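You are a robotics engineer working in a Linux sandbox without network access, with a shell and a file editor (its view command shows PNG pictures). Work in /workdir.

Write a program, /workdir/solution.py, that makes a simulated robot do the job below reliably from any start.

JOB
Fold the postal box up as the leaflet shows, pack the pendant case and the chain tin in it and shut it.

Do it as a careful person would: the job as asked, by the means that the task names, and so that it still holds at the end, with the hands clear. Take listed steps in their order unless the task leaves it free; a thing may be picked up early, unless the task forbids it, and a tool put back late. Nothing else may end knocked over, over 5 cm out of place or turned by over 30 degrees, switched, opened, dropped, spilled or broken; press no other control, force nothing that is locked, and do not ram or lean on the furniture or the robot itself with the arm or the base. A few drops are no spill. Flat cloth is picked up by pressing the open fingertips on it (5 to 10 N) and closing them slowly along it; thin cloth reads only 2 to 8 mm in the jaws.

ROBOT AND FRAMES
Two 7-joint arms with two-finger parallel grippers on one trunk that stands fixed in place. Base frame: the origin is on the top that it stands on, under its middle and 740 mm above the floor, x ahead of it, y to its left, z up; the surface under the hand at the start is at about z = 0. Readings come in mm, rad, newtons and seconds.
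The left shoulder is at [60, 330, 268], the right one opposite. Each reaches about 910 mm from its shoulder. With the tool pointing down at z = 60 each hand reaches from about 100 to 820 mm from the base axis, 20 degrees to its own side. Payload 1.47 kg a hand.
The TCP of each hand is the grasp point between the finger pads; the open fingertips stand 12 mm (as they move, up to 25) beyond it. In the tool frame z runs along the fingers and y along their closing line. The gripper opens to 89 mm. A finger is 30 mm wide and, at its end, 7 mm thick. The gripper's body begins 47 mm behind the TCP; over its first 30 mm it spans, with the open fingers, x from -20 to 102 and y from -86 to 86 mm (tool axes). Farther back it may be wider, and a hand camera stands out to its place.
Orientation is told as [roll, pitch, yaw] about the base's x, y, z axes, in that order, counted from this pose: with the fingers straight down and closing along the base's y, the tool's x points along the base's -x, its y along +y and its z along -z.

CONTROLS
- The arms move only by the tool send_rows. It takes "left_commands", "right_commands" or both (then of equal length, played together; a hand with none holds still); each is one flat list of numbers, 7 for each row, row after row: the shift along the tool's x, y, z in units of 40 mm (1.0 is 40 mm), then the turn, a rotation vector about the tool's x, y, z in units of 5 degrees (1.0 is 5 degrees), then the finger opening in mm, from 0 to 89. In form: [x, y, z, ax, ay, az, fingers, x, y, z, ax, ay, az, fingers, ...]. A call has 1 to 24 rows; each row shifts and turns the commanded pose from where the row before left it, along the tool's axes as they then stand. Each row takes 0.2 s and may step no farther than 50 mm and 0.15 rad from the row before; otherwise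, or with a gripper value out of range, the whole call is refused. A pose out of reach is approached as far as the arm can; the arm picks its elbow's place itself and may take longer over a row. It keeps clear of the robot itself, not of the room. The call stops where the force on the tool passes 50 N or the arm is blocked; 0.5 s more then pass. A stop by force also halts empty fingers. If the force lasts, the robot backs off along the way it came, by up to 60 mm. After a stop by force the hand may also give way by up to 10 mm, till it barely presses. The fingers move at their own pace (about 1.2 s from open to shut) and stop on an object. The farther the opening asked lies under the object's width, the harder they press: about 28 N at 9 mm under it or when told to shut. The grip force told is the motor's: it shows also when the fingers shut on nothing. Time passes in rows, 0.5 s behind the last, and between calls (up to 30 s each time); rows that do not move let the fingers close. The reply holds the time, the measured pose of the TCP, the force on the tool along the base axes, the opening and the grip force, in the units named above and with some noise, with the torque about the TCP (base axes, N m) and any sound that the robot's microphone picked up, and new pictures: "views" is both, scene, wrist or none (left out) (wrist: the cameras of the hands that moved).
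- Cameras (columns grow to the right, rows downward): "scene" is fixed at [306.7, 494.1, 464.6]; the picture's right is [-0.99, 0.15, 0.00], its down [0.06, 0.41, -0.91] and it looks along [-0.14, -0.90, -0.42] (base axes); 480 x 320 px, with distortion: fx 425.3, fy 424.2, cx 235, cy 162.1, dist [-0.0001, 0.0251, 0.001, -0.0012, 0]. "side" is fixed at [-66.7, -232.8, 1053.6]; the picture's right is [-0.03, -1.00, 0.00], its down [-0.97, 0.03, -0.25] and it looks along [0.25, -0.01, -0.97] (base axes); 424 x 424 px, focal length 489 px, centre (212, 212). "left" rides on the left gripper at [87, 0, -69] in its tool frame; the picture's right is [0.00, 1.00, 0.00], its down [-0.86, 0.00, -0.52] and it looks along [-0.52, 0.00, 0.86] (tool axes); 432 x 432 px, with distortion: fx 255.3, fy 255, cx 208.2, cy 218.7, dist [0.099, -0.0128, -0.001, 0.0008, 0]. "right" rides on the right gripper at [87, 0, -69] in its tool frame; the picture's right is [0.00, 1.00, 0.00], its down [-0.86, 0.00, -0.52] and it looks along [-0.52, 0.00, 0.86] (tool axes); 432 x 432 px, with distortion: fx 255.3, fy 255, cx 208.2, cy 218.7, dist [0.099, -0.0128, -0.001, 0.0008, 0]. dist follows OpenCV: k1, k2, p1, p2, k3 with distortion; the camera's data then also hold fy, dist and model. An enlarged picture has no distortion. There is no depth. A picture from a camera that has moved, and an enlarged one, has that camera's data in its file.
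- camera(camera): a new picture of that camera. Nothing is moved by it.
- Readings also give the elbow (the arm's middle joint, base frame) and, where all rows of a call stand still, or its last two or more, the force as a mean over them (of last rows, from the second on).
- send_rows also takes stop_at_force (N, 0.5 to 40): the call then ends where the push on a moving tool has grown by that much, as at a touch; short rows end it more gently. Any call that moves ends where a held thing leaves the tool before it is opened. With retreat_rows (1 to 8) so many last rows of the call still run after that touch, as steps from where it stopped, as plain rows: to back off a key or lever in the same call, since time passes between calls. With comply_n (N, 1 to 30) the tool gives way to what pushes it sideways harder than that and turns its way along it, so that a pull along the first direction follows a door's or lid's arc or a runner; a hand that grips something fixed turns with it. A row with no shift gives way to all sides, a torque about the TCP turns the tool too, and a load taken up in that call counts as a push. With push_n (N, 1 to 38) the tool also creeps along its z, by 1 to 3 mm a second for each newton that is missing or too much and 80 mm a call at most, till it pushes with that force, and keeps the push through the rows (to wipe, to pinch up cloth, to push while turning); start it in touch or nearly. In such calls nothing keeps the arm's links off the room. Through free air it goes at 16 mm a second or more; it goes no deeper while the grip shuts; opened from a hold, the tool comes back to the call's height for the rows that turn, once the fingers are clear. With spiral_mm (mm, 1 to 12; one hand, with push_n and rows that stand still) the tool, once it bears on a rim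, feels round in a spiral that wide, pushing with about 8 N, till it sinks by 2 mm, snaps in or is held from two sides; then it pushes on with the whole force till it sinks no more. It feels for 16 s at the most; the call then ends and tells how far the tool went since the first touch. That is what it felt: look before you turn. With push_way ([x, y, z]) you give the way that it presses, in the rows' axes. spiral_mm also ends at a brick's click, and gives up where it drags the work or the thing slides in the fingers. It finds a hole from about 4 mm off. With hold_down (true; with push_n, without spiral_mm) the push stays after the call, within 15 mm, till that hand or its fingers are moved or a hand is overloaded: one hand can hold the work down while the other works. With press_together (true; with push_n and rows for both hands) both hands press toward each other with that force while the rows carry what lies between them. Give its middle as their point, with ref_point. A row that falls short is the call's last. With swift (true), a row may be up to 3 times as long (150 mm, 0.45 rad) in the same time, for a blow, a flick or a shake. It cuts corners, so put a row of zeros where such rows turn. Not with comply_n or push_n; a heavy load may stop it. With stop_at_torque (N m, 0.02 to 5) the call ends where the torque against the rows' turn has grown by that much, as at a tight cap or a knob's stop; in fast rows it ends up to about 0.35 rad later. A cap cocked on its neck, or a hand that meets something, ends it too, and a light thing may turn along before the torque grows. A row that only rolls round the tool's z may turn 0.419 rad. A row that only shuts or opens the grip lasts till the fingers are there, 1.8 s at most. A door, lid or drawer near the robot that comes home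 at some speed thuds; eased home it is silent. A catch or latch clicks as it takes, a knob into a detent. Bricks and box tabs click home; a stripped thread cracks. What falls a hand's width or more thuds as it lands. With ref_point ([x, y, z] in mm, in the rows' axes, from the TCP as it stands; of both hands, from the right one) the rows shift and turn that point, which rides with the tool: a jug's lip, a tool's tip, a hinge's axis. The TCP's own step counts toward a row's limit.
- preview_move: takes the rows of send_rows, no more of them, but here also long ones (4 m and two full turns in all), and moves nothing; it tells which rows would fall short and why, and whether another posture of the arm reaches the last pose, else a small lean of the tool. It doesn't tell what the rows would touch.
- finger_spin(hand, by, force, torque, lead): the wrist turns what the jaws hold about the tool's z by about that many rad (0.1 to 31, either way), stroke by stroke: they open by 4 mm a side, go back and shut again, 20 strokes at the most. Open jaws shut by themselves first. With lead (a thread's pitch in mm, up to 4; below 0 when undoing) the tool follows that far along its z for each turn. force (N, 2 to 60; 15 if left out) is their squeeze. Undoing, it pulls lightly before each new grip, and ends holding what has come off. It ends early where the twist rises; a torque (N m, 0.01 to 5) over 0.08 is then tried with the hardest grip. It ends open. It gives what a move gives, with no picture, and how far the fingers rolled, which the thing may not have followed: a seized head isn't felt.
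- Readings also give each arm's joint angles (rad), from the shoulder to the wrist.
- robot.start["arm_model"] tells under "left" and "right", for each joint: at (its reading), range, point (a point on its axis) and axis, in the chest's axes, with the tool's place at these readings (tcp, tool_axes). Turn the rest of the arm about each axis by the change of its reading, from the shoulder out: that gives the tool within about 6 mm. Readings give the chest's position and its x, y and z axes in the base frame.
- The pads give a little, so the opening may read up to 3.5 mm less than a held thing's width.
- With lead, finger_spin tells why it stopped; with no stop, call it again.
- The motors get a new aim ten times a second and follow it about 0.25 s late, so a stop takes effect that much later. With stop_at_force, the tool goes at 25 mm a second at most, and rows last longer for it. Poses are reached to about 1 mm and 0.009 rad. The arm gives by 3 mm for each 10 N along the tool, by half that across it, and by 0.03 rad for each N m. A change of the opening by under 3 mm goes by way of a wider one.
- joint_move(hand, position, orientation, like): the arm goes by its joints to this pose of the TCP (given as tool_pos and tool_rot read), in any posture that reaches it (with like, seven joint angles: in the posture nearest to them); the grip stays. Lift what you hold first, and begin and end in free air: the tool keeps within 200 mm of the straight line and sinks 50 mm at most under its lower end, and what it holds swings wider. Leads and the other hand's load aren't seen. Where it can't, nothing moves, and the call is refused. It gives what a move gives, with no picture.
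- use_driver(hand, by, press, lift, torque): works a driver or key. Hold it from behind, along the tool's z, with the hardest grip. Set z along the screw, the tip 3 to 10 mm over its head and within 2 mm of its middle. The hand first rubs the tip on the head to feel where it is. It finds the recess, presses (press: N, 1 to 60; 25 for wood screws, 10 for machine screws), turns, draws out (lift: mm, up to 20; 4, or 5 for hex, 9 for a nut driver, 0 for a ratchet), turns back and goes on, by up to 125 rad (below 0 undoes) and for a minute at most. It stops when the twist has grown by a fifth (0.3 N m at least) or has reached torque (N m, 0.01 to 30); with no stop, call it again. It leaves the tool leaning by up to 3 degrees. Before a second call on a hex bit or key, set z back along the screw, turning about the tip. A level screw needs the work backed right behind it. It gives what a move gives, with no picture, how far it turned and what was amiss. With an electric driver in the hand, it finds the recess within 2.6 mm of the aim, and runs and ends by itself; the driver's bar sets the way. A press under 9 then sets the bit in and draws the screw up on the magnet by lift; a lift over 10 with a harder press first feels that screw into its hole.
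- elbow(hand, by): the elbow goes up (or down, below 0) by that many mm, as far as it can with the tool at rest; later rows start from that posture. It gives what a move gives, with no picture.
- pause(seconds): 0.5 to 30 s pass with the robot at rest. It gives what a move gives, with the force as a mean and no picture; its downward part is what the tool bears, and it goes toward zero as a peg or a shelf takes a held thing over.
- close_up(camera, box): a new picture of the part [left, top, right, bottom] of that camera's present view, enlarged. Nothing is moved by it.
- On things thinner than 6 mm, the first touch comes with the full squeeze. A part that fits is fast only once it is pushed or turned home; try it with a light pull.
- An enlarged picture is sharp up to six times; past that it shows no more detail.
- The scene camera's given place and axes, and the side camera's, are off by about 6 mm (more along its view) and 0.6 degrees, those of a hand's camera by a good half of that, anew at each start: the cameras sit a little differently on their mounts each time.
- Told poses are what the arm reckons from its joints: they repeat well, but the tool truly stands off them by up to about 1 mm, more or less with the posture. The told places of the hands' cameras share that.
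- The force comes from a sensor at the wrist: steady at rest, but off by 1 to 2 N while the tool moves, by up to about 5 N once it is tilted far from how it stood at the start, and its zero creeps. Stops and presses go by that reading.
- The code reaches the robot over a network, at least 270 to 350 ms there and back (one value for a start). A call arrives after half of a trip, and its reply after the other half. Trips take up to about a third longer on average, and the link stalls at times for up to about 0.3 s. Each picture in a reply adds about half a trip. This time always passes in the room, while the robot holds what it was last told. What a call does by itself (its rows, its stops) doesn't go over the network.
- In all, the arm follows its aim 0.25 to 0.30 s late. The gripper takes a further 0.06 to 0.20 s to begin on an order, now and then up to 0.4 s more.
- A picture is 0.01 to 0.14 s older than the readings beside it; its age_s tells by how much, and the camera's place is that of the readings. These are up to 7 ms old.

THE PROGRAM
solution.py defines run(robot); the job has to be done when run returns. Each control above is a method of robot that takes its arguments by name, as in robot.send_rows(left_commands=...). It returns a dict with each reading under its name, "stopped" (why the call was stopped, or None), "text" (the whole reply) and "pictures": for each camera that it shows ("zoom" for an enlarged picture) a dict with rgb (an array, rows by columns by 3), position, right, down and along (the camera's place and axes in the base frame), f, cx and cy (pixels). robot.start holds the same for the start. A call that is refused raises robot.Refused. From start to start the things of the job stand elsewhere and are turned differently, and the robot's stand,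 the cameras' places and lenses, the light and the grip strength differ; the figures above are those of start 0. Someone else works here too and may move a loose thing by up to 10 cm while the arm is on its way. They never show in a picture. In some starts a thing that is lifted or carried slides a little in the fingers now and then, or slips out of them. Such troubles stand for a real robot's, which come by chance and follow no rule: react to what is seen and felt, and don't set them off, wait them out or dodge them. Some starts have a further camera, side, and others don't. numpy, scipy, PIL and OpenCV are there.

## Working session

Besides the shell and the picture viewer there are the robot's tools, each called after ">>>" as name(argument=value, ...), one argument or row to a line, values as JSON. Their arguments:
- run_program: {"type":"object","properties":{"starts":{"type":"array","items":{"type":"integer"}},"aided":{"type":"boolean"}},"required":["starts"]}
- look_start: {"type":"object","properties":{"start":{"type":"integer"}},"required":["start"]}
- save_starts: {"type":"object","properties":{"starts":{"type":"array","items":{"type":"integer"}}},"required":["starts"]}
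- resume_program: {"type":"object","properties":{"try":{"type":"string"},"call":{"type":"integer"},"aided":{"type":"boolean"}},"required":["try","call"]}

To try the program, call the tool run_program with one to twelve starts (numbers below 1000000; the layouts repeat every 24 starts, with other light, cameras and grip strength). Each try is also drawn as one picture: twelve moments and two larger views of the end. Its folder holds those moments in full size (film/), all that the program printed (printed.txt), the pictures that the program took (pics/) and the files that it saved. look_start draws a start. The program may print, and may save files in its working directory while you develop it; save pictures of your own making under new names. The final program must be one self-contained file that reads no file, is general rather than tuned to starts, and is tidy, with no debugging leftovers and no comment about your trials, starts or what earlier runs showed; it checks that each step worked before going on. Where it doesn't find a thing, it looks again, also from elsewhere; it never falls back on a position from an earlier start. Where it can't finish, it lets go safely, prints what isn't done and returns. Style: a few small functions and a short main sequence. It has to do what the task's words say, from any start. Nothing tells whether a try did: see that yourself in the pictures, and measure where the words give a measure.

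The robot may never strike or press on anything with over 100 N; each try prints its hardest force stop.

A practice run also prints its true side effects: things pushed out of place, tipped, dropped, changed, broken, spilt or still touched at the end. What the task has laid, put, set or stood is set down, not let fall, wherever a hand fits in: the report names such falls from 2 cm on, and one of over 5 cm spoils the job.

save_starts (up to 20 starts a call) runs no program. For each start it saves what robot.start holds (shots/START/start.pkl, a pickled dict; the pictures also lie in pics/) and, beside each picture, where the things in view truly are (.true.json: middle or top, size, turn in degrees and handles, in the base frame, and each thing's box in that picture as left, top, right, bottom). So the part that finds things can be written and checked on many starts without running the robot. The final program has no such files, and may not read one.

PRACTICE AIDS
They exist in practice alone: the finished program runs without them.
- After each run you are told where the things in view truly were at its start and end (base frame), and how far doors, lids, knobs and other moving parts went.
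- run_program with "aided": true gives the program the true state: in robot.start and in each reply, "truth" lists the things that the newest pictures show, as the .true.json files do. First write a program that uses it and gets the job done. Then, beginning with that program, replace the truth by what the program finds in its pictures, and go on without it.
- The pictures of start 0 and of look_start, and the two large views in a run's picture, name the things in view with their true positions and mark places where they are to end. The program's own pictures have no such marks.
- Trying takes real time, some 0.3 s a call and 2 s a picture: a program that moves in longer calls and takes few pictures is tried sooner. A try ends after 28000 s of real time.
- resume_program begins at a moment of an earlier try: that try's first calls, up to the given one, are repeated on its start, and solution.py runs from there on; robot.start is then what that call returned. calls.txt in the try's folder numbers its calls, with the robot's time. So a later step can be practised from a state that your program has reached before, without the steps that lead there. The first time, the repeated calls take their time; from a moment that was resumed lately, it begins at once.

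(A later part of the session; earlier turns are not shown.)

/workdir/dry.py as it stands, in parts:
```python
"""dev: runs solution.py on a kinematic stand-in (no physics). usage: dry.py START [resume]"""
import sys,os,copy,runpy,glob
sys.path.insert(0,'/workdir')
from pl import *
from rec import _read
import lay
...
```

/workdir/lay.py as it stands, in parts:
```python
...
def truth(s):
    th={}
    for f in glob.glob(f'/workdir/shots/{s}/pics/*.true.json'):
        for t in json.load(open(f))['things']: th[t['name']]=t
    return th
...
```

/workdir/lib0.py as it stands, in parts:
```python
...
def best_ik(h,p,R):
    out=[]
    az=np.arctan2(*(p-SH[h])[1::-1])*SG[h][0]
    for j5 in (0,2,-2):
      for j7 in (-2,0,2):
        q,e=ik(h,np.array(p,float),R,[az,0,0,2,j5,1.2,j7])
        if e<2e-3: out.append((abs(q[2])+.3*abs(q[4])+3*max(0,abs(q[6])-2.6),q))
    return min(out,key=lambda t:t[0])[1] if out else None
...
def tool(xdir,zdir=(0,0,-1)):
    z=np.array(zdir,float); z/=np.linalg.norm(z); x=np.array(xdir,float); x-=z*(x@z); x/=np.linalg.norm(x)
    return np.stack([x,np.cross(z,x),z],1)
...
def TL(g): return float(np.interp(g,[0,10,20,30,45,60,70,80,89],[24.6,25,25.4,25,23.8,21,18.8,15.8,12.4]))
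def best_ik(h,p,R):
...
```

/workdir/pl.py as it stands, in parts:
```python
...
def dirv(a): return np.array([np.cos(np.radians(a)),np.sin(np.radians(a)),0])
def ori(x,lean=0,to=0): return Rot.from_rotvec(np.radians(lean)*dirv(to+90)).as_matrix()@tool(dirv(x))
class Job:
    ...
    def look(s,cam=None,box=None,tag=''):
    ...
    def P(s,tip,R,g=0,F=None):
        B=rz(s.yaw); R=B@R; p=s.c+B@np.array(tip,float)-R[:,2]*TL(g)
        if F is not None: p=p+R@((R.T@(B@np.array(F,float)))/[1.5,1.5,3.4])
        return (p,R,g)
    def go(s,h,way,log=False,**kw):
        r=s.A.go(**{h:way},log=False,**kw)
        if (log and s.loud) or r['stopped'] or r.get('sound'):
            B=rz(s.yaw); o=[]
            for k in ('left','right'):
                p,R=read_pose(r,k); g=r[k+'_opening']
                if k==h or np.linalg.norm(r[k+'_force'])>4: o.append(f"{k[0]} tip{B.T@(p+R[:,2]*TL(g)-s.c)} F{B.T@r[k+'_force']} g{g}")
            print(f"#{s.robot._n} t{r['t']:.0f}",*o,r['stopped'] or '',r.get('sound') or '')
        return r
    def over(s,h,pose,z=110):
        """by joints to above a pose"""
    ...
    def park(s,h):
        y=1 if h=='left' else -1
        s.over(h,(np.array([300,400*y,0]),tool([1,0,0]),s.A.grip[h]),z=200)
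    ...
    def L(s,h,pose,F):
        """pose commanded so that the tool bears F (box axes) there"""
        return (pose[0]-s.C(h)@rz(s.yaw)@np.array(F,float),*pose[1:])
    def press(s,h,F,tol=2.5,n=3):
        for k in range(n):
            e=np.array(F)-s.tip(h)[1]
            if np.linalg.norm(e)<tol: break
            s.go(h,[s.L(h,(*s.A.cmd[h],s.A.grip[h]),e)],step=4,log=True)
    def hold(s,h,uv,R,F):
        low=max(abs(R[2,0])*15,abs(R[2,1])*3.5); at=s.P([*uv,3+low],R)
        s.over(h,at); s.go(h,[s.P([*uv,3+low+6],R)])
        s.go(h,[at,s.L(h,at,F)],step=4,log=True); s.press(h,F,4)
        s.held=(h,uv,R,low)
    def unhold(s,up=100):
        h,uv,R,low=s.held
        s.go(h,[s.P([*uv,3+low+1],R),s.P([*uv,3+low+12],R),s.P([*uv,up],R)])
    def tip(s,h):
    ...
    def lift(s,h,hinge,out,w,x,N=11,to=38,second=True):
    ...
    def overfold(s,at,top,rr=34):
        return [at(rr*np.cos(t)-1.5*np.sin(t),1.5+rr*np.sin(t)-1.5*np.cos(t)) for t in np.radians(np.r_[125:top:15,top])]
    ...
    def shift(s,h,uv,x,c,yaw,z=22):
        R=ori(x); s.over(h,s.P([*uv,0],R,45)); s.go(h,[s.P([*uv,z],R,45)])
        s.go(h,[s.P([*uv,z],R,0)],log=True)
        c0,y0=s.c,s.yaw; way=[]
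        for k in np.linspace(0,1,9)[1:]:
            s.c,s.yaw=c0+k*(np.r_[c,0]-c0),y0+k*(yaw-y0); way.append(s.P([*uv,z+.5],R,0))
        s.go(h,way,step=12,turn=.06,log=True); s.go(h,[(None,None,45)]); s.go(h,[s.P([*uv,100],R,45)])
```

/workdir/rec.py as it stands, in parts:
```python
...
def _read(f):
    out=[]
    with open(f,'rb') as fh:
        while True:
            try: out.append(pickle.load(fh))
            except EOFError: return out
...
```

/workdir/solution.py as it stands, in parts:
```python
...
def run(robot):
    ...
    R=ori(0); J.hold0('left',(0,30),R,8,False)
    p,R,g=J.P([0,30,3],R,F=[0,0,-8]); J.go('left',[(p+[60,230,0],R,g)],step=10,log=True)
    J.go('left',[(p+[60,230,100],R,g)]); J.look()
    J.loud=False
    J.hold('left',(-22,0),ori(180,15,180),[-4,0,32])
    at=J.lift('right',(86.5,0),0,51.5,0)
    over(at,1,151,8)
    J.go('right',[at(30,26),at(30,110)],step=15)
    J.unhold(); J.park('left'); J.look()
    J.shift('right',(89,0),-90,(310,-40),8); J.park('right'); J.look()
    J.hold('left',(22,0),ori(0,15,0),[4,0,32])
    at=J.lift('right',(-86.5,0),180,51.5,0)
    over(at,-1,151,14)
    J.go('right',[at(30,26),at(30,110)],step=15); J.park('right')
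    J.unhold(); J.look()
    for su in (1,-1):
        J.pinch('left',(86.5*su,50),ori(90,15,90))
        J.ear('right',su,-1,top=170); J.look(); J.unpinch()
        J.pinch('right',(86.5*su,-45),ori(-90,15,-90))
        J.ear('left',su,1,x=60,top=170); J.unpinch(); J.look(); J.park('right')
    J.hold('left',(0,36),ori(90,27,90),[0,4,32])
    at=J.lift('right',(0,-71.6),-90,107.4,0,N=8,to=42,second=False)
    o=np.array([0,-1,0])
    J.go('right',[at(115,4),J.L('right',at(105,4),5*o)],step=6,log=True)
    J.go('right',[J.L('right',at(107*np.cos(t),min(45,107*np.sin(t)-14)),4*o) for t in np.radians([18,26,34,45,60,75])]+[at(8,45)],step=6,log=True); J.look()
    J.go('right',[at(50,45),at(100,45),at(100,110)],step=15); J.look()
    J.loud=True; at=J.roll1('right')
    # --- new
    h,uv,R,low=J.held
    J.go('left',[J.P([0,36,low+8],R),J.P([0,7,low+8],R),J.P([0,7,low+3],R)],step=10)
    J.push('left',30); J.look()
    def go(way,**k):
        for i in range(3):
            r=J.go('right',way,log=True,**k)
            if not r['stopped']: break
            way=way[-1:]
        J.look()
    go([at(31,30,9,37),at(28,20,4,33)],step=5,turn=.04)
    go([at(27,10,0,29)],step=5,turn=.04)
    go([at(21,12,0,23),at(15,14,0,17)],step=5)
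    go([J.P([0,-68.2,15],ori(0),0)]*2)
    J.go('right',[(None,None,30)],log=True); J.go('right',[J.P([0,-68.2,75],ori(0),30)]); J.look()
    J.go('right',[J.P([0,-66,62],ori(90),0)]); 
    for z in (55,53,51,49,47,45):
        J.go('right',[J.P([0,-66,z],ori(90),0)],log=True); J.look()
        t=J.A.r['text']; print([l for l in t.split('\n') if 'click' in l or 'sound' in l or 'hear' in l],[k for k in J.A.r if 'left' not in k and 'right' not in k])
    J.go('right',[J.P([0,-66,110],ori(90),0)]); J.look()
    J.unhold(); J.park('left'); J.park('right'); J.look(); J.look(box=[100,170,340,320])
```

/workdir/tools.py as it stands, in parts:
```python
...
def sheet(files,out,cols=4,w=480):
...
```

>>> resume_program(
  try="024_start19",
  call=159,
  aided=true,
)

```text
start 19: the program ran to its end; ended at 402 s after 36 calls; force stops 0; side effects: none; picture: runs/026_start19/film.png
truly, at the start (base frame, mm): postal box middle [247.0, -236.0, 2.0], turned 24.0 degrees; pendant case middle [55.0, -698.0, 19.0], turned -161.0 degrees; postal box inside top [247.0, -235.0, 3.0], turned 24.0 degrees; chain tin middle [25.0, -609.0, 18.0], turned -161.0 degrees; postal box right back ear middle [311.0, -103.0, 2.0], turned to 0.0 degrees (shut 90.0, open 0.0); postal box right side middle [350.0, -192.0, 2.0], turned to -0.0 degrees (shut 90.0, open 0.0); postal box right lid wing middle [263.0, -20.0, 2.0], turned to 0.0 degrees (shut 90.0, open 0.0); order board middle [40.0, -654.0, 5.0], turned -161.0 degrees; postal box right front ear middle [389.0, -281.0, 2.0], turned to -0.0 degrees (shut 90.0, open 0.0); postal box back wall middle [209.0, -147.0, 2.0], turned to -0.0 degrees (shut 90.0, open 0.0); postal box lid middle [172.0, -63.0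, 2.0], turned to 0.0 degrees (shut 90.0, open 0.0); postal box leaflet middle [561.0, -379.0, 133.0], turned -98.0 degrees; postal box lid flap middle [137.0, 17.0, 2.0], turned to 0.0 degrees (shut 90.0, open 0.0); postal box front wall middle [286.0, -326.0, 2.0], turned to -0.0 degrees (shut 90.0, open 0.0); postal box wall top middle [298.0, -352.0, 2.0], turned to -0.0 degrees (shut 90.0, open 0.0); polishing cloth middle [336.0, 296.0, 17.0], its own corners [[271.0, 356.0, 12.0], [249.0, 283.0, 10.0], [399.0, 276.0, 1.0], [387.0, 393.0, 1.0]], 25% lying open
truly, at the end (base frame, mm): postal box middle [314.0, -17.0, 2.0], turned 6.0 degrees; pendant case middle [55.0, -698.0, 19.0], turned -161.0 degrees; postal box inside top [314.0, -15.0, 3.0], turned 6.0 degrees; chain tin middle [25.0, -609.0, 18.0], turned -161.0 degrees; polishing cloth middle [365.0, 314.0, 18.0], its own corners [[285.0, 363.0, 27.0], [279.0, 283.0, 15.0], [433.0, 313.0, 1.0], [381.0, 419.0, 1.0]], 25% lying open; postal box leaflet middle [561.0, -379.0, 133.0], turned -98.0 degrees; postal box lid middle [293.0, 171.0, 2.0], turned to -0.0 degrees (shut 90.0, open 0.0); postal box right lid wing middle [393.0, 186.0, 2.0], turned to 0.1 degrees (shut 90.0, open 0.0); postal box left lid wing middle [192.0, 164.0, 2.0], turned to 0.1 degrees (shut 90.0, open 0.0); postal box wall top middle [321.0, -85.0, 53.0], turned to 80.4 degrees (shut 90.0, open 0.0); postal box left front ear middle [264.0, -91.0, 27.0], turned to 89.6 degrees (shut 90.0, open 0.0); postal box front wall middle [322.0, -88.0, 27.0], turned to 89.5 degrees (shut 90.0, open 0.0); postal box inner wall middle [321.0, -81.0, 29.0], turned to 98.7 degrees (shut 90.0, open 0.0); postal box right front ear middle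 [378.0, -78.0, 27.0], turned to 89.6 degrees (shut 90.0, open 0.0); postal box back wall middle [303.0, 80.0, 2.0], turned to 0.0 degrees (shut 90.0, open 0.0); postal box right back ear middle [364.0, 60.0, 27.0], turned to 84.9 degrees (shut 90.0, open 0.0)
truly, parts that move: postal box right back ear turns from 90 (shut) to 0 (open) degrees: 0 at the start, 0 to 85.1 on the way, 84.9 at the end; postal box right side turns from 90 (shut) to 0 (open) degrees: -0 at the start, -0 to 90.1 on the way, 90 at the end; postal box right lid wing turns from 90 (shut) to 0 (open) degrees: 0 at the start, 0 to 0.2 on the way, 0.1 at the end; postal box right front ear turns from 90 (shut) to 0 (open) degrees: -0 at the start, -0 to 89.6 on the way, 89.6 at the end; postal box back wall turns from 90 (shut) to 0 (open) degrees: -0 at the start, -0 to 0.3 on the way, 0 at the end; postal box lid turns from 90 (shut) to 0 (open) degrees: 0 at the start, -0.3 to 0 on the way, -0 at the end; postal box lid flap turns from 90 (shut) to 0 (open) degrees: 0 at the start, 0 to 0 on the way, 0 at the end; postal box front wall turns from 90 (shut) to 0 (open) degrees: -0 at the start, -0 to 89.9 on the way, 89.5 at the end
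68]  [316.5 -34.5] 6.4 tilt 0 fw=89 iw=79 lbe=84 lfe=90 ls=90 rbe=85 rfe=90 rs=90 wt=86
#169 t371 l tip[0.2 7.2 9.4] F[-3.6  1.1 29.3] g0.0 r tip[  0.4 -69.   13.1] F[ 0.   0.4 -1.5] g10.2  
  [170]  [316.9 -35.1] 6.4 tilt 0 fw=90 iw=108 lbe=84 lfe=90 ls=90 rbe=85 rfe=90 rs=90 wt=72
#171 t373 l tip[-0.2  7.9  9.4] F[-3.7  1.6 29.7] g0.0 r tip[  0.  -68.8  13.2] F[0.1 0.5 0.4] g30.4  
  [173]  [316.9 -35.1] 6.4 tilt 0 fw=90 iw=100 lbe=84 lfe=90 ls=90 rbe=85 rfe=90 rs=90 wt=79
#175 t380 l tip[-2.1  8.   9.2] F[-13.    3.   28.8] g0.0 r tip[  9.9 -64.6  62.6] F[16.5 -1.9  7.6] g0.0  
  [176]  [315.7 -35.1] 6.3 tilt 0 fw=90 iw=99 lbe=84 lfe=90 ls=90 rbe=85 rfe=90 rs=90 wt=80
[] ['stopped', 'text', 't', 'chest position', 'chest axes', 'stops so far', 'truth', 'pictures']
#177 t381 l tip[-1.   7.8  9.1] F[-13.4   3.7  29.7] g0.0 r tip[ 10.5 -64.2  61.8] F[16.9 -2.   8.9] g0.0  
  [178]  [315.7 -35.1] 6.3 tilt 0 fw=90 iw=99 lbe=84 lfe=90 ls=90 rbe=85 rfe=90 rs=90 wt=80
[] ['stopped', 'text', 't', 'chest position', 'chest axes', 'stops so far', 'truth', 'pictures']
#179 t383 l tip[-0.9  7.8  9.1] F[-13.    3.8  30.3] g0.0 r tip[ 11.7 -63.3  60.6] F[15.7 -1.  11.6] g0.0  
  [180]  [315.6 -35.1] 6.3 tilt 0 fw=90 iw=99 lbe=84 lfe=90 ls=90 rbe=85 rfe=90 rs=90 wt=80
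[] ['stopped', 'text', 't', 'chest position', 'chest axes', 'stops so far', 'truth', 'pictures']
#181 t384 l tip[-0.8  7.8  9.1] F[-13.    3.4  30. ] g0.0 r tip[ 11.9 -63.3  59.7] F[16.8 -1.8 11.8] g0.0  
  [182]  [315.6 -35.5] 6.3 tilt 0 fw=90 iw=99 lbe=84 lfe=90 ls=90 rbe=85 rfe=90 rs=90 wt=80
[] ['stopped', 'text', 't', 'chest position', 'chest axes', 'stops so far', 'truth', 'pictures']
#183 t386 l tip[-0.8  8.1  9.1] F[-13.    3.4  30.6] g0.0 r tip[ 12.1 -63.   57.6] F[16.7 -1.  12. ] g0.0  
  [184]  [315.4 -35.5] 6.2 tilt 0 fw=90 iw=99 lbe=84 lfe=90 ls=90 rbe=85 rfe=90 rs=90 wt=80
[] ['stopped', 'text', 't', 'chest position', 'chest axes', 'stops so far', 'truth', 'pictures']
#185 t388 l tip[-0.7  8.   9.1] F[-13.4   3.7  30.7] g0.0 r tip[ 12.  -62.8  55.9] F[17.1 -1.1 12.2] g0.0  
  [186]  [315.4 -35.5] 6.2 tilt 0 fw=90 iw=99 lbe=84 lfe=90 ls=90 rbe=85 rfe=90 rs=90 wt=80
[] ['stopped', 'text', 't', 'chest position', 'chest axes', 'stops so far', 'truth', 'pictures']
  [188]  [315.  -36.5] 6.4 tilt 0 fw=90 iw=99 lbe=84 lfe=90 ls=90 rbe=85 rfe=90 rs=90 wt=80
  [194]  [314.  -16.7] 6.5 tilt 0 fw=90 iw=99 lfe=90 rbe=85 rfe=90 wt=80
  [195]  [314.  -16.7] 6.5 tilt 0 fw=90 iw=99 lfe=90 rbe=85 rfe=90 wt=80
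```

```bash
cd /workdir; ls runs/026*/film runs/026*/pics; tail -12 runs/026*/calls.txt; python - <<'E'
from rec import _read
from lib0 import *
import glob
o=_read(glob.glob('runs/026*/rec.pkl')[0])
for i in range(186,len(o)):
    n,k,r=o[i]
    print(i,n,r.get('left_tool_pos'),r.get('left_force'),r.get('right_tool_pos'),r.get('left_still pressing with'),r['stopped'])
E
python -c "
from tools import *
fs=sorted(glob.glob('runs/026*/film/*'))[-6:-2]+sorted(glob.glob('runs/026*/pics/*.png'))[-2:]
sheet(fs,'v/s.png',3,480)"
```

```text
runs/026_start19/film:
00_353s.png
01_353s.png
02_366s.png
03_367s.png
04_371s.png
05_375s.png
06_382s.png
07_383s.png
08_386s.png
09_388s.png
10_401s.png
11_402s.png

runs/026_start19/pics:
200_scene.json
200_scene.png
203_scene.json
203_scene.png
205_scene.json
205_scene.png
207_scene.json
207_scene.png
209_scene.json
209_scene.png
211_scene.json
211_scene.png
214_scene.json
214_scene.png
217_scene.json
217_scene.png
219_scene.json
219_scene.png
221_scene.json
221_scene.png
223_scene.json
223_scene.png
225_scene.json
225_scene.png
227_scene.json
227_scene.png
229_scene.json
229_scene.png
235_scene.json
235_scene.png
236_zoom.json
236_zoom.png
184 386.4 s camera
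185 387.6 s send_rows
186 387.9 s camera
187 389.6 s send_rows
188 389.9 s camera
189 391.9 s send_rows
190 393.6 s send_rows
191 397.4 s joint_move
192 399.1 s send_rows
193 401.1 s joint_move
194 401.4 s camera
195 401.9 s close_up
186 camera None None None None None
187 send_rows [312.1, -17.0, 30.9] [-7.2, -0.4, 28.1] [322.3, -101.6, 134.5] 30 None
188 camera None None None None None
189 send_rows [309.5, 11.1, 109.0] [-0.8, 0.9, 0.3] [322.6, -101.5, 134.7] None None
190 send_rows [308.9, 12.7, 209.2] [-0.7, 3.2, -3.5] [323.6, -101.4, 136.8] None None
191 joint_move [299.5, 400.7, 224.7] [0.0, 0.0, 0.1] [322.3, -101.5, 134.5] None None
192 send_rows [299.8, 400.5, 224.7] [0.1, 0.1, 0.1] [322.4, -101.1, 225.3] None None
193 joint_move [299.9, 400.4, 224.8] [-0.2, 0.1, 0.5] [299.5, -399.9, 225.5] None None
194 camera None None None None None
195 close_up None None None None None
```

View /workdir/v/s.png

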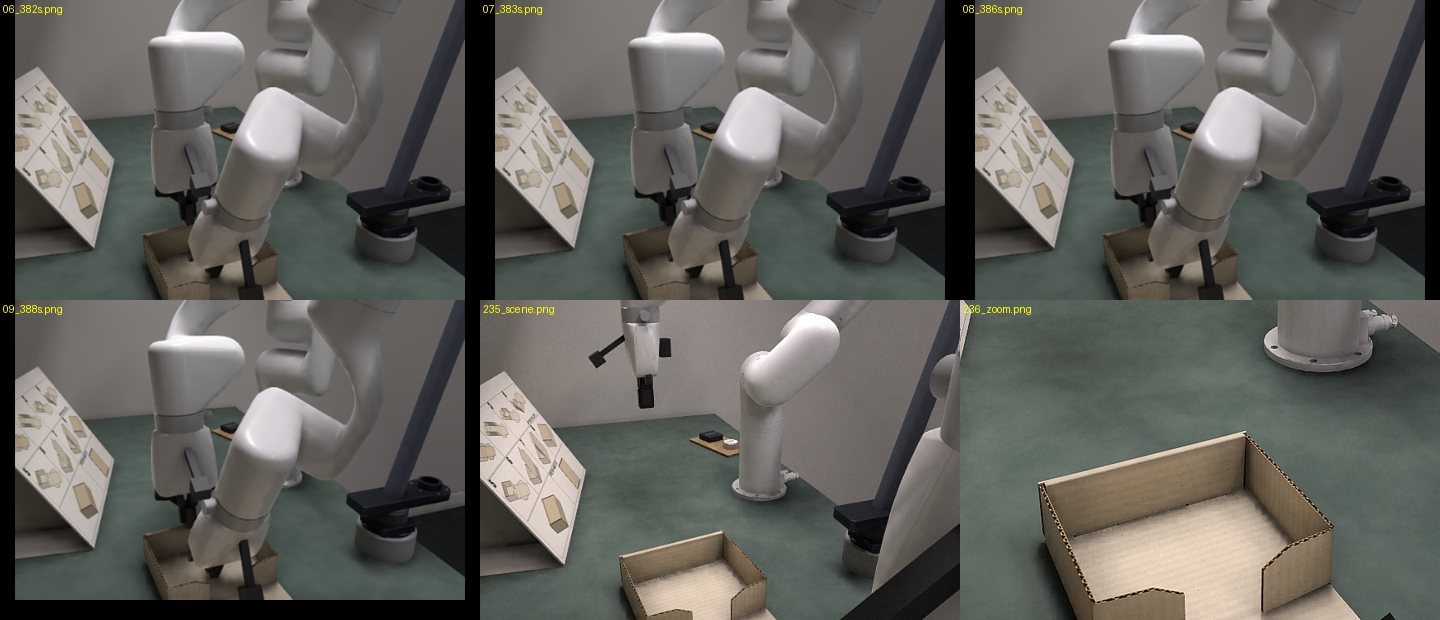

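```bash
cd /workdir; python - <<'E'
from rec import _read
import glob
for run in ('025','026'):
    o=_read(glob.glob(f'runs/{run}*/rec.pkl')[0])
    keys=set()
    for i,(n,k,r) in enumerate(o):
        for kk in r:
            if kk not in keys and i>0: print(run,i,kk,str(r[kk])[:80]) if not kk.startswith(('left_','right_')) else 0
            keys.add(kk)
        if any(w in r['text'] for w in ('click','thud','sound','heard')): print(run,i,r['text'][-300:])
E
python - <<'E'
s=open('solution.py').read()
a=s.index("    J.go('left',[J.P([0,36,low+8],R)")
b=s.index("    def go(way")
s=s[:a]+'''    J.go('left',[J.P([0,36,low+8],R),J.P([0,7,low+8],R),J.P([0,7,low+3],R)],step=10)
    J.go('left',[J.L('left',J.P([0,7,low+3],R),[0,0,28])],step=4); J.press('left',[0,0,28],4); J.held=(h,(0,7),R,low)
'''+s[b:]
a=s.index("    J.go('right',[(None,None,30)],log=True)")
s=s[:a]+'''    J.unhold(); J.park('left'); J.look()
    J.go('right',[J.L('right',J.P([0,-68.2,13],ori(0),0),[0,0,8])],step=4,log=True); J.look(); snd()
    J.go('right',[J.L('right',J.P([0,-68.2,13],ori(0),0),[0,0,20])],step=4,log=True); J.look(); snd()
    J.go('right',[(None,None,30)],log=True); J.go('right',[J.P([0,-68.2,75],ori(0),30)]); J.look()
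    J.go('right',[J.P([0,-66,62],ori(0),0)]); 
    for N in (0,8,16,28):
        J.go('right',[J.L('right',J.P([0,-66,55],ori(0),0),[0,0,N])],step=4,log=True); J.look(); snd()
    J.go('right',[J.P([0,-66,56],ori(0),0),J.P([0,-66,110],ori(0),0)]); J.look()
    J.park('right'); J.look()
'''
s=s.replace("    def go(way","    def snd(): print({k:v for k,v in J.A.r.items() if k not in('text','truth','pictures','t','stopped') and not k.startswith(('left','right','chest','stops'))})\n    def go(way").replace("            if not r['stopped']: break","            snd()\n            if not r['stopped']: break\n            J.press('left',[0,0,28],4)")
open('solution.py','w').write(s)
E
python dry.py 19 r 2>&1 | grep -E '!!|dry ok|Error'
```

```text
025 3 taken 
025 4 left joints allow a turn about the tool's z of [4.189, -4.712]
025 15 right joints allow a turn about the tool's z of [4.189, -4.189]
025 70 stops so far 1, the hardest at 52 N
025 70 stopped in row 17 (right hand) the force on the tool passed its limit at 52 N (the readings are from after the 
026 3 taken 
026 4 left joints allow a turn about the tool's z of [4.189, -4.712]
026 15 right joints allow a turn about the tool's z of [4.189, -4.189]
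026 70 stops so far 1, the hardest at 52 N
026 70 stopped in row 17 (right hand) the force on the tool passed its limit at 52 N (the readings are from after the 
026 189 heard click, click
026 189 6, 0.161, 2.615, 0.061, 0.798, -1.011]
right_elbow: [30.1, -339.0, 564.2]
left joints allow a turn about the tool's z of: [6.283, -1.222]
chest position: [0.2, -0.0, 267.8]
chest axes: [[1.0, 0.0001, 0.0], [-0.0001, 1.0, 0.0], [0.0, 0.0, 1.0]]
heard: click, click
stops so far: 1, the hardest at 53 N
026 195 2.00 times; it has an f, cx and cy of its own 
!! posture 93 left [1.1, -0.4, -0.04, 2.81, 0.17, 0.5, 2.62]
!! hands 5.6 call 11
!! hands 7.9 call 12
{'arm_model': {'left': {'at': [0.6435, 0.25272, 0.1206, 1.68093, -0.03159, 1.21039, -2.36981], 'range': [[-3.05433, 3.05433], [-2.02458, 2.05949], [-3.05433, 3.05433], [-0.05236, 3.15905], [-3.05433, 3.05433], [-1.65806, 3.10669], [-3.05433, 3.05433]], 'point': [[60.0, 330.0, 0.0], [60.0, 330.0, 0.0], [118.6, 286.1, 283.7], [155.2, 250.7, 270.7], [406.2, 10.0, 222.3], [406.2, 10.0, 222.3], [460.6, -43.0, 125.2]], 'axis': [[0.0, 0.0, -1.0], [0.5999, 0.8001, 0.0], [-0.2, 0.15, -0.9682], [0.6888, 0.7243, -0.0301], [-0.6706, 0.6524, 0.353], [0.6972, 0.7169, -0.0005], [0.0006, 0.0001, 1.0]], 'slides': [False, False, False, False, False, False, False], 'tcp': [460.5, -43.0, -24.6], 'tool_axes': [[-1.0, -0.0004, 0.0006], [-0.0004, 1.0, -0.0001], [-0.0006, -0.0001, -1.0]]}, 'right': {'at': [-1.21946, -0.26616, -0.02723, 2.10155, -0.00733, 1.30603, 1.89805], 'range': [[-3.05433, 3.05433], [-2.02458, 2.05949], [-3.05433, 3.05433], [-0.05236, 3.15905], [-3.05433, 3.05433], [-1.65806, 3.10669], [-3.05433, 3.05433]], 'point': [[60.0, -330.0, 0.0], [60.0, -330.0, 0.0], [33.5, -257.6, 282.7], [49.6, -305.7, 296.5], [161.7, -638.1, 281.7], [161.7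, -638.1, 281.7], [186.1, -710.1, 184.7]], 'axis': [[0.0, 0.0, 1.0], [0.9389, 0.3441, 0.0], [-0.0905, 0.247, 0.9648], [0.9476, 0.3193, 0.0072], [0.3099, -0.9141, -0.2616], [0.9471, 0.3211, 0.0002], [0.0002, 0.0, -1.0]], 'slides': [False, False, False, False, False, False, False], 'tcp': [186.1, -710.1, 34.9], 'tool_axes': [[-1.0, 0.0005, -0.0002], [0.0005, 1.0, 0.0], [0.0002, 0.0, -1.0]]}}, 'taken': '', 'stopped in row 17 (right hand)': 'the force on the tool passed its limit at 52 N (the readings are from after the stop); the commanded pose is now the measured one'}dry ok 35
```

```bash
cd /workdir
sed -i "s/r.get('sound')/r.get('heard')/g" pl.py lib0.py
python - <<'E'
p=open('pl.py').read()
p=p.replace("s.P([*uv,3+low+12],R),s.P([*uv,up],R)])","s.P([*uv,3+low+12],R),s.P(np.r_[uv,15+low]-R[:,2]*(up-15),R)])")
open('pl.py','w').write(p)
s=open('solution.py').read()
s=s.replace("    def snd(): print({k:v for k,v in J.A.r.items() if k not in('text','truth','pictures','t','stopped') and not k.startswith(('left','right','chest','stops'))})","    def snd(): pass")
open('solution.py','w').write(s)
E
python dry.py 19 r 2>&1 | grep -E '!!|dry ok|Error' | cut -c1-150
```

```text
!! posture 93 left [1.1, -0.4, -0.04, 2.81, 0.17, 0.5, 2.62]
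dry ok 35
```

>>> resume_program(
  try="024_start19",
  call=159,
  aided=true,
)

```text
start 19: the program ran to its end; ended at 401 s after 35 calls; force stops 0; side effects: none; picture: runs/027_start19/film.png
truly, at the start (base frame, mm): postal box middle [247.0, -236.0, 2.0], turned 24.0 degrees; pendant case middle [55.0, -698.0, 19.0], turned -161.0 degrees; postal box inside top [247.0, -235.0, 3.0], turned 24.0 degrees; chain tin middle [25.0, -609.0, 18.0], turned -161.0 degrees; postal box right back ear middle [311.0, -103.0, 2.0], turned to 0.0 degrees (shut 90.0, open 0.0); postal box right side middle [350.0, -192.0, 2.0], turned to -0.0 degrees (shut 90.0, open 0.0); postal box right lid wing middle [263.0, -20.0, 2.0], turned to 0.0 degrees (shut 90.0, open 0.0); order board middle [40.0, -654.0, 5.0], turned -161.0 degrees; postal box right front ear middle [389.0, -281.0, 2.0], turned to -0.0 degrees (shut 90.0, open 0.0); postal box back wall middle [209.0, -147.0, 2.0], turned to -0.0 degrees (shut 90.0, open 0.0); postal box lid middle [172.0, -63.0, 2.0], turned to 0.0 degrees (shut 90.0, open 0.0); postal box leaflet middle [561.0, -379.0, 133.0], turned -98.0 degrees; postal box lid flap middle [137.0, 17.0, 2.0], turned to 0.0 degrees (shut 90.0, open 0.0); postal box front wall middle [286.0, -326.0, 2.0], turned to -0.0 degrees (shut 90.0, open 0.0); postal box wall top middle [298.0, -352.0, 2.0], turned to -0.0 degrees (shut 90.0, open 0.0); polishing cloth middle [336.0, 296.0, 17.0], its own corners [[271.0, 356.0, 12.0], [249.0, 283.0, 10.0], [399.0, 276.0, 1.0], [387.0, 393.0, 1.0]], 25% lying open
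truly, at the end (base frame, mm): postal box middle [312.0, -34.0, 2.0], turned 6.0 degrees; pendant case middle [55.0, -698.0, 19.0], turned -161.0 degrees; postal box inside top [312.0, -33.0, 3.0], turned 6.0 degrees; chain tin middle [25.0, -609.0, 18.0], turned -161.0 degrees; polishing cloth middle [365.0, 314.0, 18.0], its own corners [[286.0, 363.0, 27.0], [278.0, 285.0, 15.0], [433.0, 313.0, 1.0], [381.0, 419.0, 1.0]], 25% lying open; postal box leaflet middle [561.0, -379.0, 133.0], turned -98.0 degrees; postal box lid middle [291.0, 154.0, 2.0], turned to 0.1 degrees (shut 90.0, open 0.0); postal box right lid wing middle [391.0, 168.0, 2.0], turned to 0.1 degrees (shut 90.0, open 0.0); postal box wall top middle [320.0, -103.0, 53.0], turned to 90.9 degrees (shut 90.0, open 0.0); postal box left front ear middle [263.0, -109.0, 27.0], turned to 89.6 degrees (shut 90.0, open 0.0); postal box front wall middle [320.0, -106.0, 27.0], turned to 89.4 degrees (shut 90.0, open 0.0); postal box left lid wing middle [190.0, 145.0, 2.0], turned to 0.1 degrees (shut 90.0, open 0.0); postal box inner wall middle [320.0, -99.0, 27.0], turned to 88.3 degrees (shut 90.0, open 0.0); postal box right front ear middle [377.0, -96.0, 27.0], turned to 89.6 degrees (shut 90.0, open 0.0); postal box back wall middle [301.0, 62.0, 2.0], turned to -0.1 degrees (shut 90.0, open 0.0); postal box left side middle [226.0, -44.0, 27.0], turned to 90.0 degrees (shut 90.0, open 0.0)
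truly, parts that move: postal box right back ear turns from 90 (shut) to 0 (open) degrees: 0 at the start, 0 to 85.1 on the way, 85.1 at the end; postal box right side turns from 90 (shut) to 0 (open) degrees: -0 at the start, -0 to 90.1 on the way, 90.1 at the end; postal box right lid wing turns from 90 (shut) to 0 (open) degrees: 0 at the start, 0 to 0.1 on the way, 0.1 at the end; postal box right front ear turns from 90 (shut) to 0 (open) degrees: -0 at the start, -0 to 89.6 on the way, 89.6 at the end; postal box back wall turns from 90 (shut) to 0 (open) degrees: -0 at the start, -0.5 to 0.2 on the way, -0.1 at the end; postal box lid turns from 90 (shut) to 0 (open) degrees: 0 at the start, -0.2 to 0.1 on the way, 0.1 at the end; postal box lid flap turns from 90 (shut) to 0 (open) degrees: 0 at the start, 0 to 0 on the way, 0 at the end; postal box front wall turns from 90 (shut) to 0 (open) degrees: -0 at the start, -0 to 89.9 on the way, 89.4 at the end
resume check 353.4 None []
!! posture 93 left [1.1, -0.4, -0.04, 2.81, 0.17, 0.5, 2.62]
  [159]  [315.6 -29.6] 6.9 tilt 0 fw=88 iw=22 lbe=84 lfe=90 ls=89 rbe=85 rfe=90 rs=89 wt=91
#162 t365 l tip[-0.3  7.4  9.3] F[-1.3  2.4 31. ] g0.0 r tip[  1.  -59.8  20.7] F[1.3 2.3 3.6] g33.3  
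  [163]  [316.  -30.8] 7.1 tilt 0 fw=88 iw=46 lbe=84 lfe=90 ls=90 rbe=85 rfe=90 rs=90 wt=97
#164 t367 l tip[-0.5  8.6  9.3] F[-1.   1.9 30.4] g0.0 r tip[  0.7 -59.1  10.9] F[-0.   2.1  3.2] g29.4  
  [165]  [316.  -30.8] 7.1 tilt 0 fw=89 iw=56 lbe=84 lfe=90 ls=90 rbe=85 rfe=90 rs=90 wt=97
#166 t369 l tip[-0.9  7.2  9.3] F[-1.4  1.  30.5] g0.0 r tip[ -0.6 -64.4  11.2] F[1.9 2.6 0.5] g21.8  
  [167]  [315.2 -32. ] 6.7 tilt 0 fw=89 iw=80 lbe=84 lfe=90 ls=90 rbe=85 rfe=90 rs=90 wt=85
#168 t371 l tip[-0.2  7.8  9.3] F[-1.5 -0.4 29.2] g0.0 r tip[  0.1 -69.2  12.8] F[ 1.4 -0.4 -1.7] g9.3  
  [169]  [315. -33.] 6.5 tilt 0 fw=90 iw=109 lbe=84 lfe=90 ls=90 rbe=85 rfe=90 rs=90 wt=72
  [173]  [314.2 -32. ] 6.7 tilt 0 fw=90 iw=108 lbe=84 lfe=90 ls=90 rbe=85 rfe=90 rs=90 wt=72
#174 t380 r tip[  0.4 -68.4  12.8] F[ 1.8 -0.9  8.5] g9.3  
  [175]  [314.2 -32. ] 6.7 tilt 0 fw=90 iw=108 lbe=84 lfe=90 ls=90 rbe=85 rfe=90 rs=90 wt=72
#176 t382 r tip[  0.4 -68.4  12.6] F[ 1.4 -1.1 20.2] g9.3  
  [177]  [314.2 -32. ] 6.7 tilt 0 fw=90 iw=107 lbe=84 lfe=90 ls=90 rbe=85 rfe=90 rs=90 wt=73
#178 t385 r tip[  0.2 -68.6  12.3] F[0.2 0.2 0.1] g30.4  
  [180]  [314.2 -32.3] 6.7 tilt 0 fw=90 iw=103 lbe=84 lfe=90 ls=90 rbe=85 rfe=90 rs=90 wt=76
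#182 t389 r tip[ -0.4 -65.8  55. ] F[-0.3  0.6  1.7] g0.0  
  [183]  [314.2 -32.3] 6.7 tilt 0 fw=90 iw=101 lbe=84 lfe=90 ls=90 rbe=85 rfe=90 rs=90 wt=78
#184 t391 r tip[ -0.3 -66.   54.3] F[0.5 0.9 7.4] g0.0  click, click
  [185]  [314.2 -32.3] 6.7 tilt 0 fw=90 iw=98 lbe=84 lfe=90 ls=90 rbe=85 rfe=90 rs=90 wt=81
#186 t393 r tip[ -0.4 -65.9  54.1] F[-0.5  1.4 15.8] g0.0  
  [187]  [314.2 -32.3] 6.7 tilt 0 fw=90 iw=98 lbe=84 lfe=90 ls=90 rbe=85 rfe=90 rs=90 wt=81
#188 t395 r tip[ -0.3 -65.8  53.2] F[ 0.9  1.7 24.3] g0.0  
  [189]  [314.2 -32.3] 6.7 tilt 0 fw=90 iw=89 lbe=84 lfe=90 ls=90 rbe=85 rfe=90 rs=90 wt=91
  [191]  [312.1 -34.5] 6.3 tilt 0 fw=89 iw=88 lbe=84 lfe=90 ls=90 rbe=85 rfe=90 rs=90 wt=91
  [194]  [312.1 -34.5] 6.3 tilt 0 fw=89 iw=88 lfe=90 ls=90 rfe=90 wt=91
```

```bash
cd /workdir; cut -c1-165 runs/027*/printed.txt | head -22
```

```text
resume check 353.4 None []
!! posture 93 left [1.1, -0.4, -0.04, 2.81, 0.17, 0.5, 2.62]
  [159]  [315.6 -29.6] 6.9 tilt 0 fw=88 iw=22 lbe=84 lfe=90 ls=89 rbe=85 rfe=90 rs=89 wt=91
#162 t365 l tip[-0.3  7.4  9.3] F[-1.3  2.4 31. ] g0.0 r tip[  1.  -59.8  20.7] F[1.3 2.3 3.6] g33.3  
  [163]  [316.  -30.8] 7.1 tilt 0 fw=88 iw=46 lbe=84 lfe=90 ls=90 rbe=85 rfe=90 rs=90 wt=97
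#164 t367 l tip[-0.5  8.6  9.3] F[-1.   1.9 30.4] g0.0 r tip[  0.7 -59.1  10.9] F[-0.   2.1  3.2] g29.4  
  [165]  [316.  -30.8] 7.1 tilt 0 fw=89 iw=56 lbe=84 lfe=90 ls=90 rbe=85 rfe=90 rs=90 wt=97
#166 t369 l tip[-0.9  7.2  9.3] F[-1.4  1.  30.5] g0.0 r tip[ -0.6 -64.4  11.2] F[1.9 2.6 0.5] g21.8  
  [167]  [315.2 -32. ] 6.7 tilt 0 fw=89 iw=80 lbe=84 lfe=90 ls=90 rbe=85 rfe=90 rs=90 wt=85
#168 t371 l tip[-0.2  7.8  9.3] F[-1.5 -0.4 29.2] g0.0 r tip[  0.1 -69.2  12.8] F[ 1.4 -0.4 -1.7] g9.3  
  [169]  [315. -33.] 6.5 tilt 0 fw=90 iw=109 lbe=84 lfe=90 ls=90 rbe=85 rfe=90 rs=90 wt=72
  [173]  [314.2 -32. ] 6.7 tilt 0 fw=90 iw=108 lbe=84 lfe=90 ls=90 rbe=85 rfe=90 rs=90 wt=72
#174 t380 r tip[  0.4 -68.4  12.8] F[ 1.8 -0.9  8.5] g9.3  
  [175]  [314.2 -32. ] 6.7 tilt 0 fw=90 iw=108 lbe=84 lfe=90 ls=90 rbe=85 rfe=90 rs=90 wt=72
#176 t382 r tip[  0.4 -68.4  12.6] F[ 1.4 -1.1 20.2] g9.3  
  [177]  [314.2 -32. ] 6.7 tilt 0 fw=90 iw=107 lbe=84 lfe=90 ls=90 rbe=85 rfe=90 rs=90 wt=73
#178 t385 r tip[  0.2 -68.6  12.3] F[0.2 0.2 0.1] g30.4  
  [180]  [314.2 -32.3] 6.7 tilt 0 fw=90 iw=103 lbe=84 lfe=90 ls=90 rbe=85 rfe=90 rs=90 wt=76
#182 t389 r tip[ -0.4 -65.8  55. ] F[-0.3  0.6  1.7] g0.0  
  [183]  [314.2 -32.3] 6.7 tilt 0 fw=90 iw=101 lbe=84 lfe=90 ls=90 rbe=85 rfe=90 rs=90 wt=78
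#184 t391 r tip[ -0.3 -66.   54.3] F[0.5 0.9 7.4] g0.0  click, click
  [185]  [314.2 -32.3] 6.7 tilt 0 fw=90 iw=98 lbe=84 lfe=90 ls=90 rbe=85 rfe=90 rs=90 wt=81
```

```bash
cd /workdir
cat >> pl.py <<'E'
    def pick(s,h,name,uv,w):
        t=s.t0[name]; c=np.array([*(t.get('centre') or t.get('top'))[:2],0.]); 
        y=s.t0['order board']['yaw']; best=None
        for k in range(4):
            R=tool(dirv(y+90*k)); q=best_ik(h,c+[0,0,40],R)
            if q is not None and abs(R[:,1]@dirv(y))>.9 and (best is None or abs(q[6])<best[0]): best=(abs(q[6]),R)
        R=best[1]; at=lambda z,g:(c+[0,0,z+TL(w)],R,g)
        s.over(h,at(0,w+22),z=90); s.go(h,[at(13,w+22)],step=20); s.go(h,[at(13,0)],log=True); s.go(h,[at(90,0)],step=20,log=True)
        R2=ori(0); pl=lambda z,g:(s.P([*uv,z],R2,w)[0],s.P([*uv,z],R2,w)[1],g)
        s.over(h,pl(0,0),z=90); s.go(h,[pl(20,0)],step=20); s.go(h,[pl(7,0)],step=5,log=True); s.go(h,[pl(7,w+10)],log=True); s.go(h,[pl(90,w+10)],step=20)
E
python - <<'E'
import sys; sys.path.insert(0,'.')
import lay; th=lay.truth(19); print(th['pendant case'],th['chain tin'],th['order board'])
s=open('solution.py').read()
s+='''    J.loud=True; J.t0=lay.truth(19)
    J.shift('right',(0,-68.2),0,(320,-135),0,z=20); J.look()
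    for su,top in ((1,168),(-1,160)):
        o=0 if su>0 else 180
        J.park('left'); J.hold('right',(-22*su,202),ori(o+180,15,o+180),[-4*su,0,32])
        at=J.lift('left',(82*su,202),o,43,0); J.look()
        way=J.overfold(at,top,33)
        J.go('left',[J.L('left',w,[2*su,0,2]) for w in way[:-1]]+[J.L('left',way[-1],[1*su,0,4])],step=6,log=True); J.look(tag='held')
        J.go('left',[at(-10,35),at(25,35),at(25,110)],step=15); J.unhold(); J.look()
    J.park('left'); J.hold('right',(0,175),ori(-90,15,-90),[0,-4,32])
    at=J.lift('left',(0,255.7),90,42.8,0); J.look()
    J.go('left',[at(35,26),at(35,110)],step=15); J.unhold(); J.park('left'); J.look()
    J.pick('right','pendant case',(38,2),54); J.look(); J.pick('right','chain tin',(-38,2),49); J.park('right'); J.look()
'''
s=s.replace("from pl import *","from pl import *\nimport lay")
open('solution.py','w').write(s)
E
python dry.py 19 r 2>&1 | grep -E '!!|dry ok|Error|line' | cut -c1-150
```

```text
{'name': 'pendant case', 'centre': [55.0, -698.0, 19.0], 'size': [54.0, 54.0, 19.0], 'yaw': -161.0, 'tilt': 0, 'foot_top_z': [9.0, 28.0]} {'name': 'chain tin', 'centre': [25.0, -609.0, 18.0], 'size': [49.0, 49.0, 18.0], 'yaw': -161.0, 'tilt': 0, 'foot_top_z': [9.0, 27.0]} {'name': 'order board', 'centre': [40.0, -654.0, 5.0], 'size': [100.0, 190.0, 9.0], 'yaw': -161.0, 'tilt': 0, 'foot_top_z': [0.0, 9.0]}
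!! posture 93 left [1.1, -0.4, -0.04, 2.81, 0.17, 0.5, 2.62]
!! hands 4.8 call 57
!! hands 6.8 call 59
!! hands 4.8 call 76
dry ok 123
```

```bash
cd /workdir; sed -i 's/(-22\*su,202)/(-29*su,202)/' solution.py; python dry.py 19 r 2>&1 | grep -E '!!|dry ok|Error|line' | cut -c1-150
```

```text
!! posture 93 left [1.1, -0.4, -0.04, 2.81, 0.17, 0.5, 2.62]
!! hands 7.2 call 57
!! hands 7.2 call 76
dry ok 123
```

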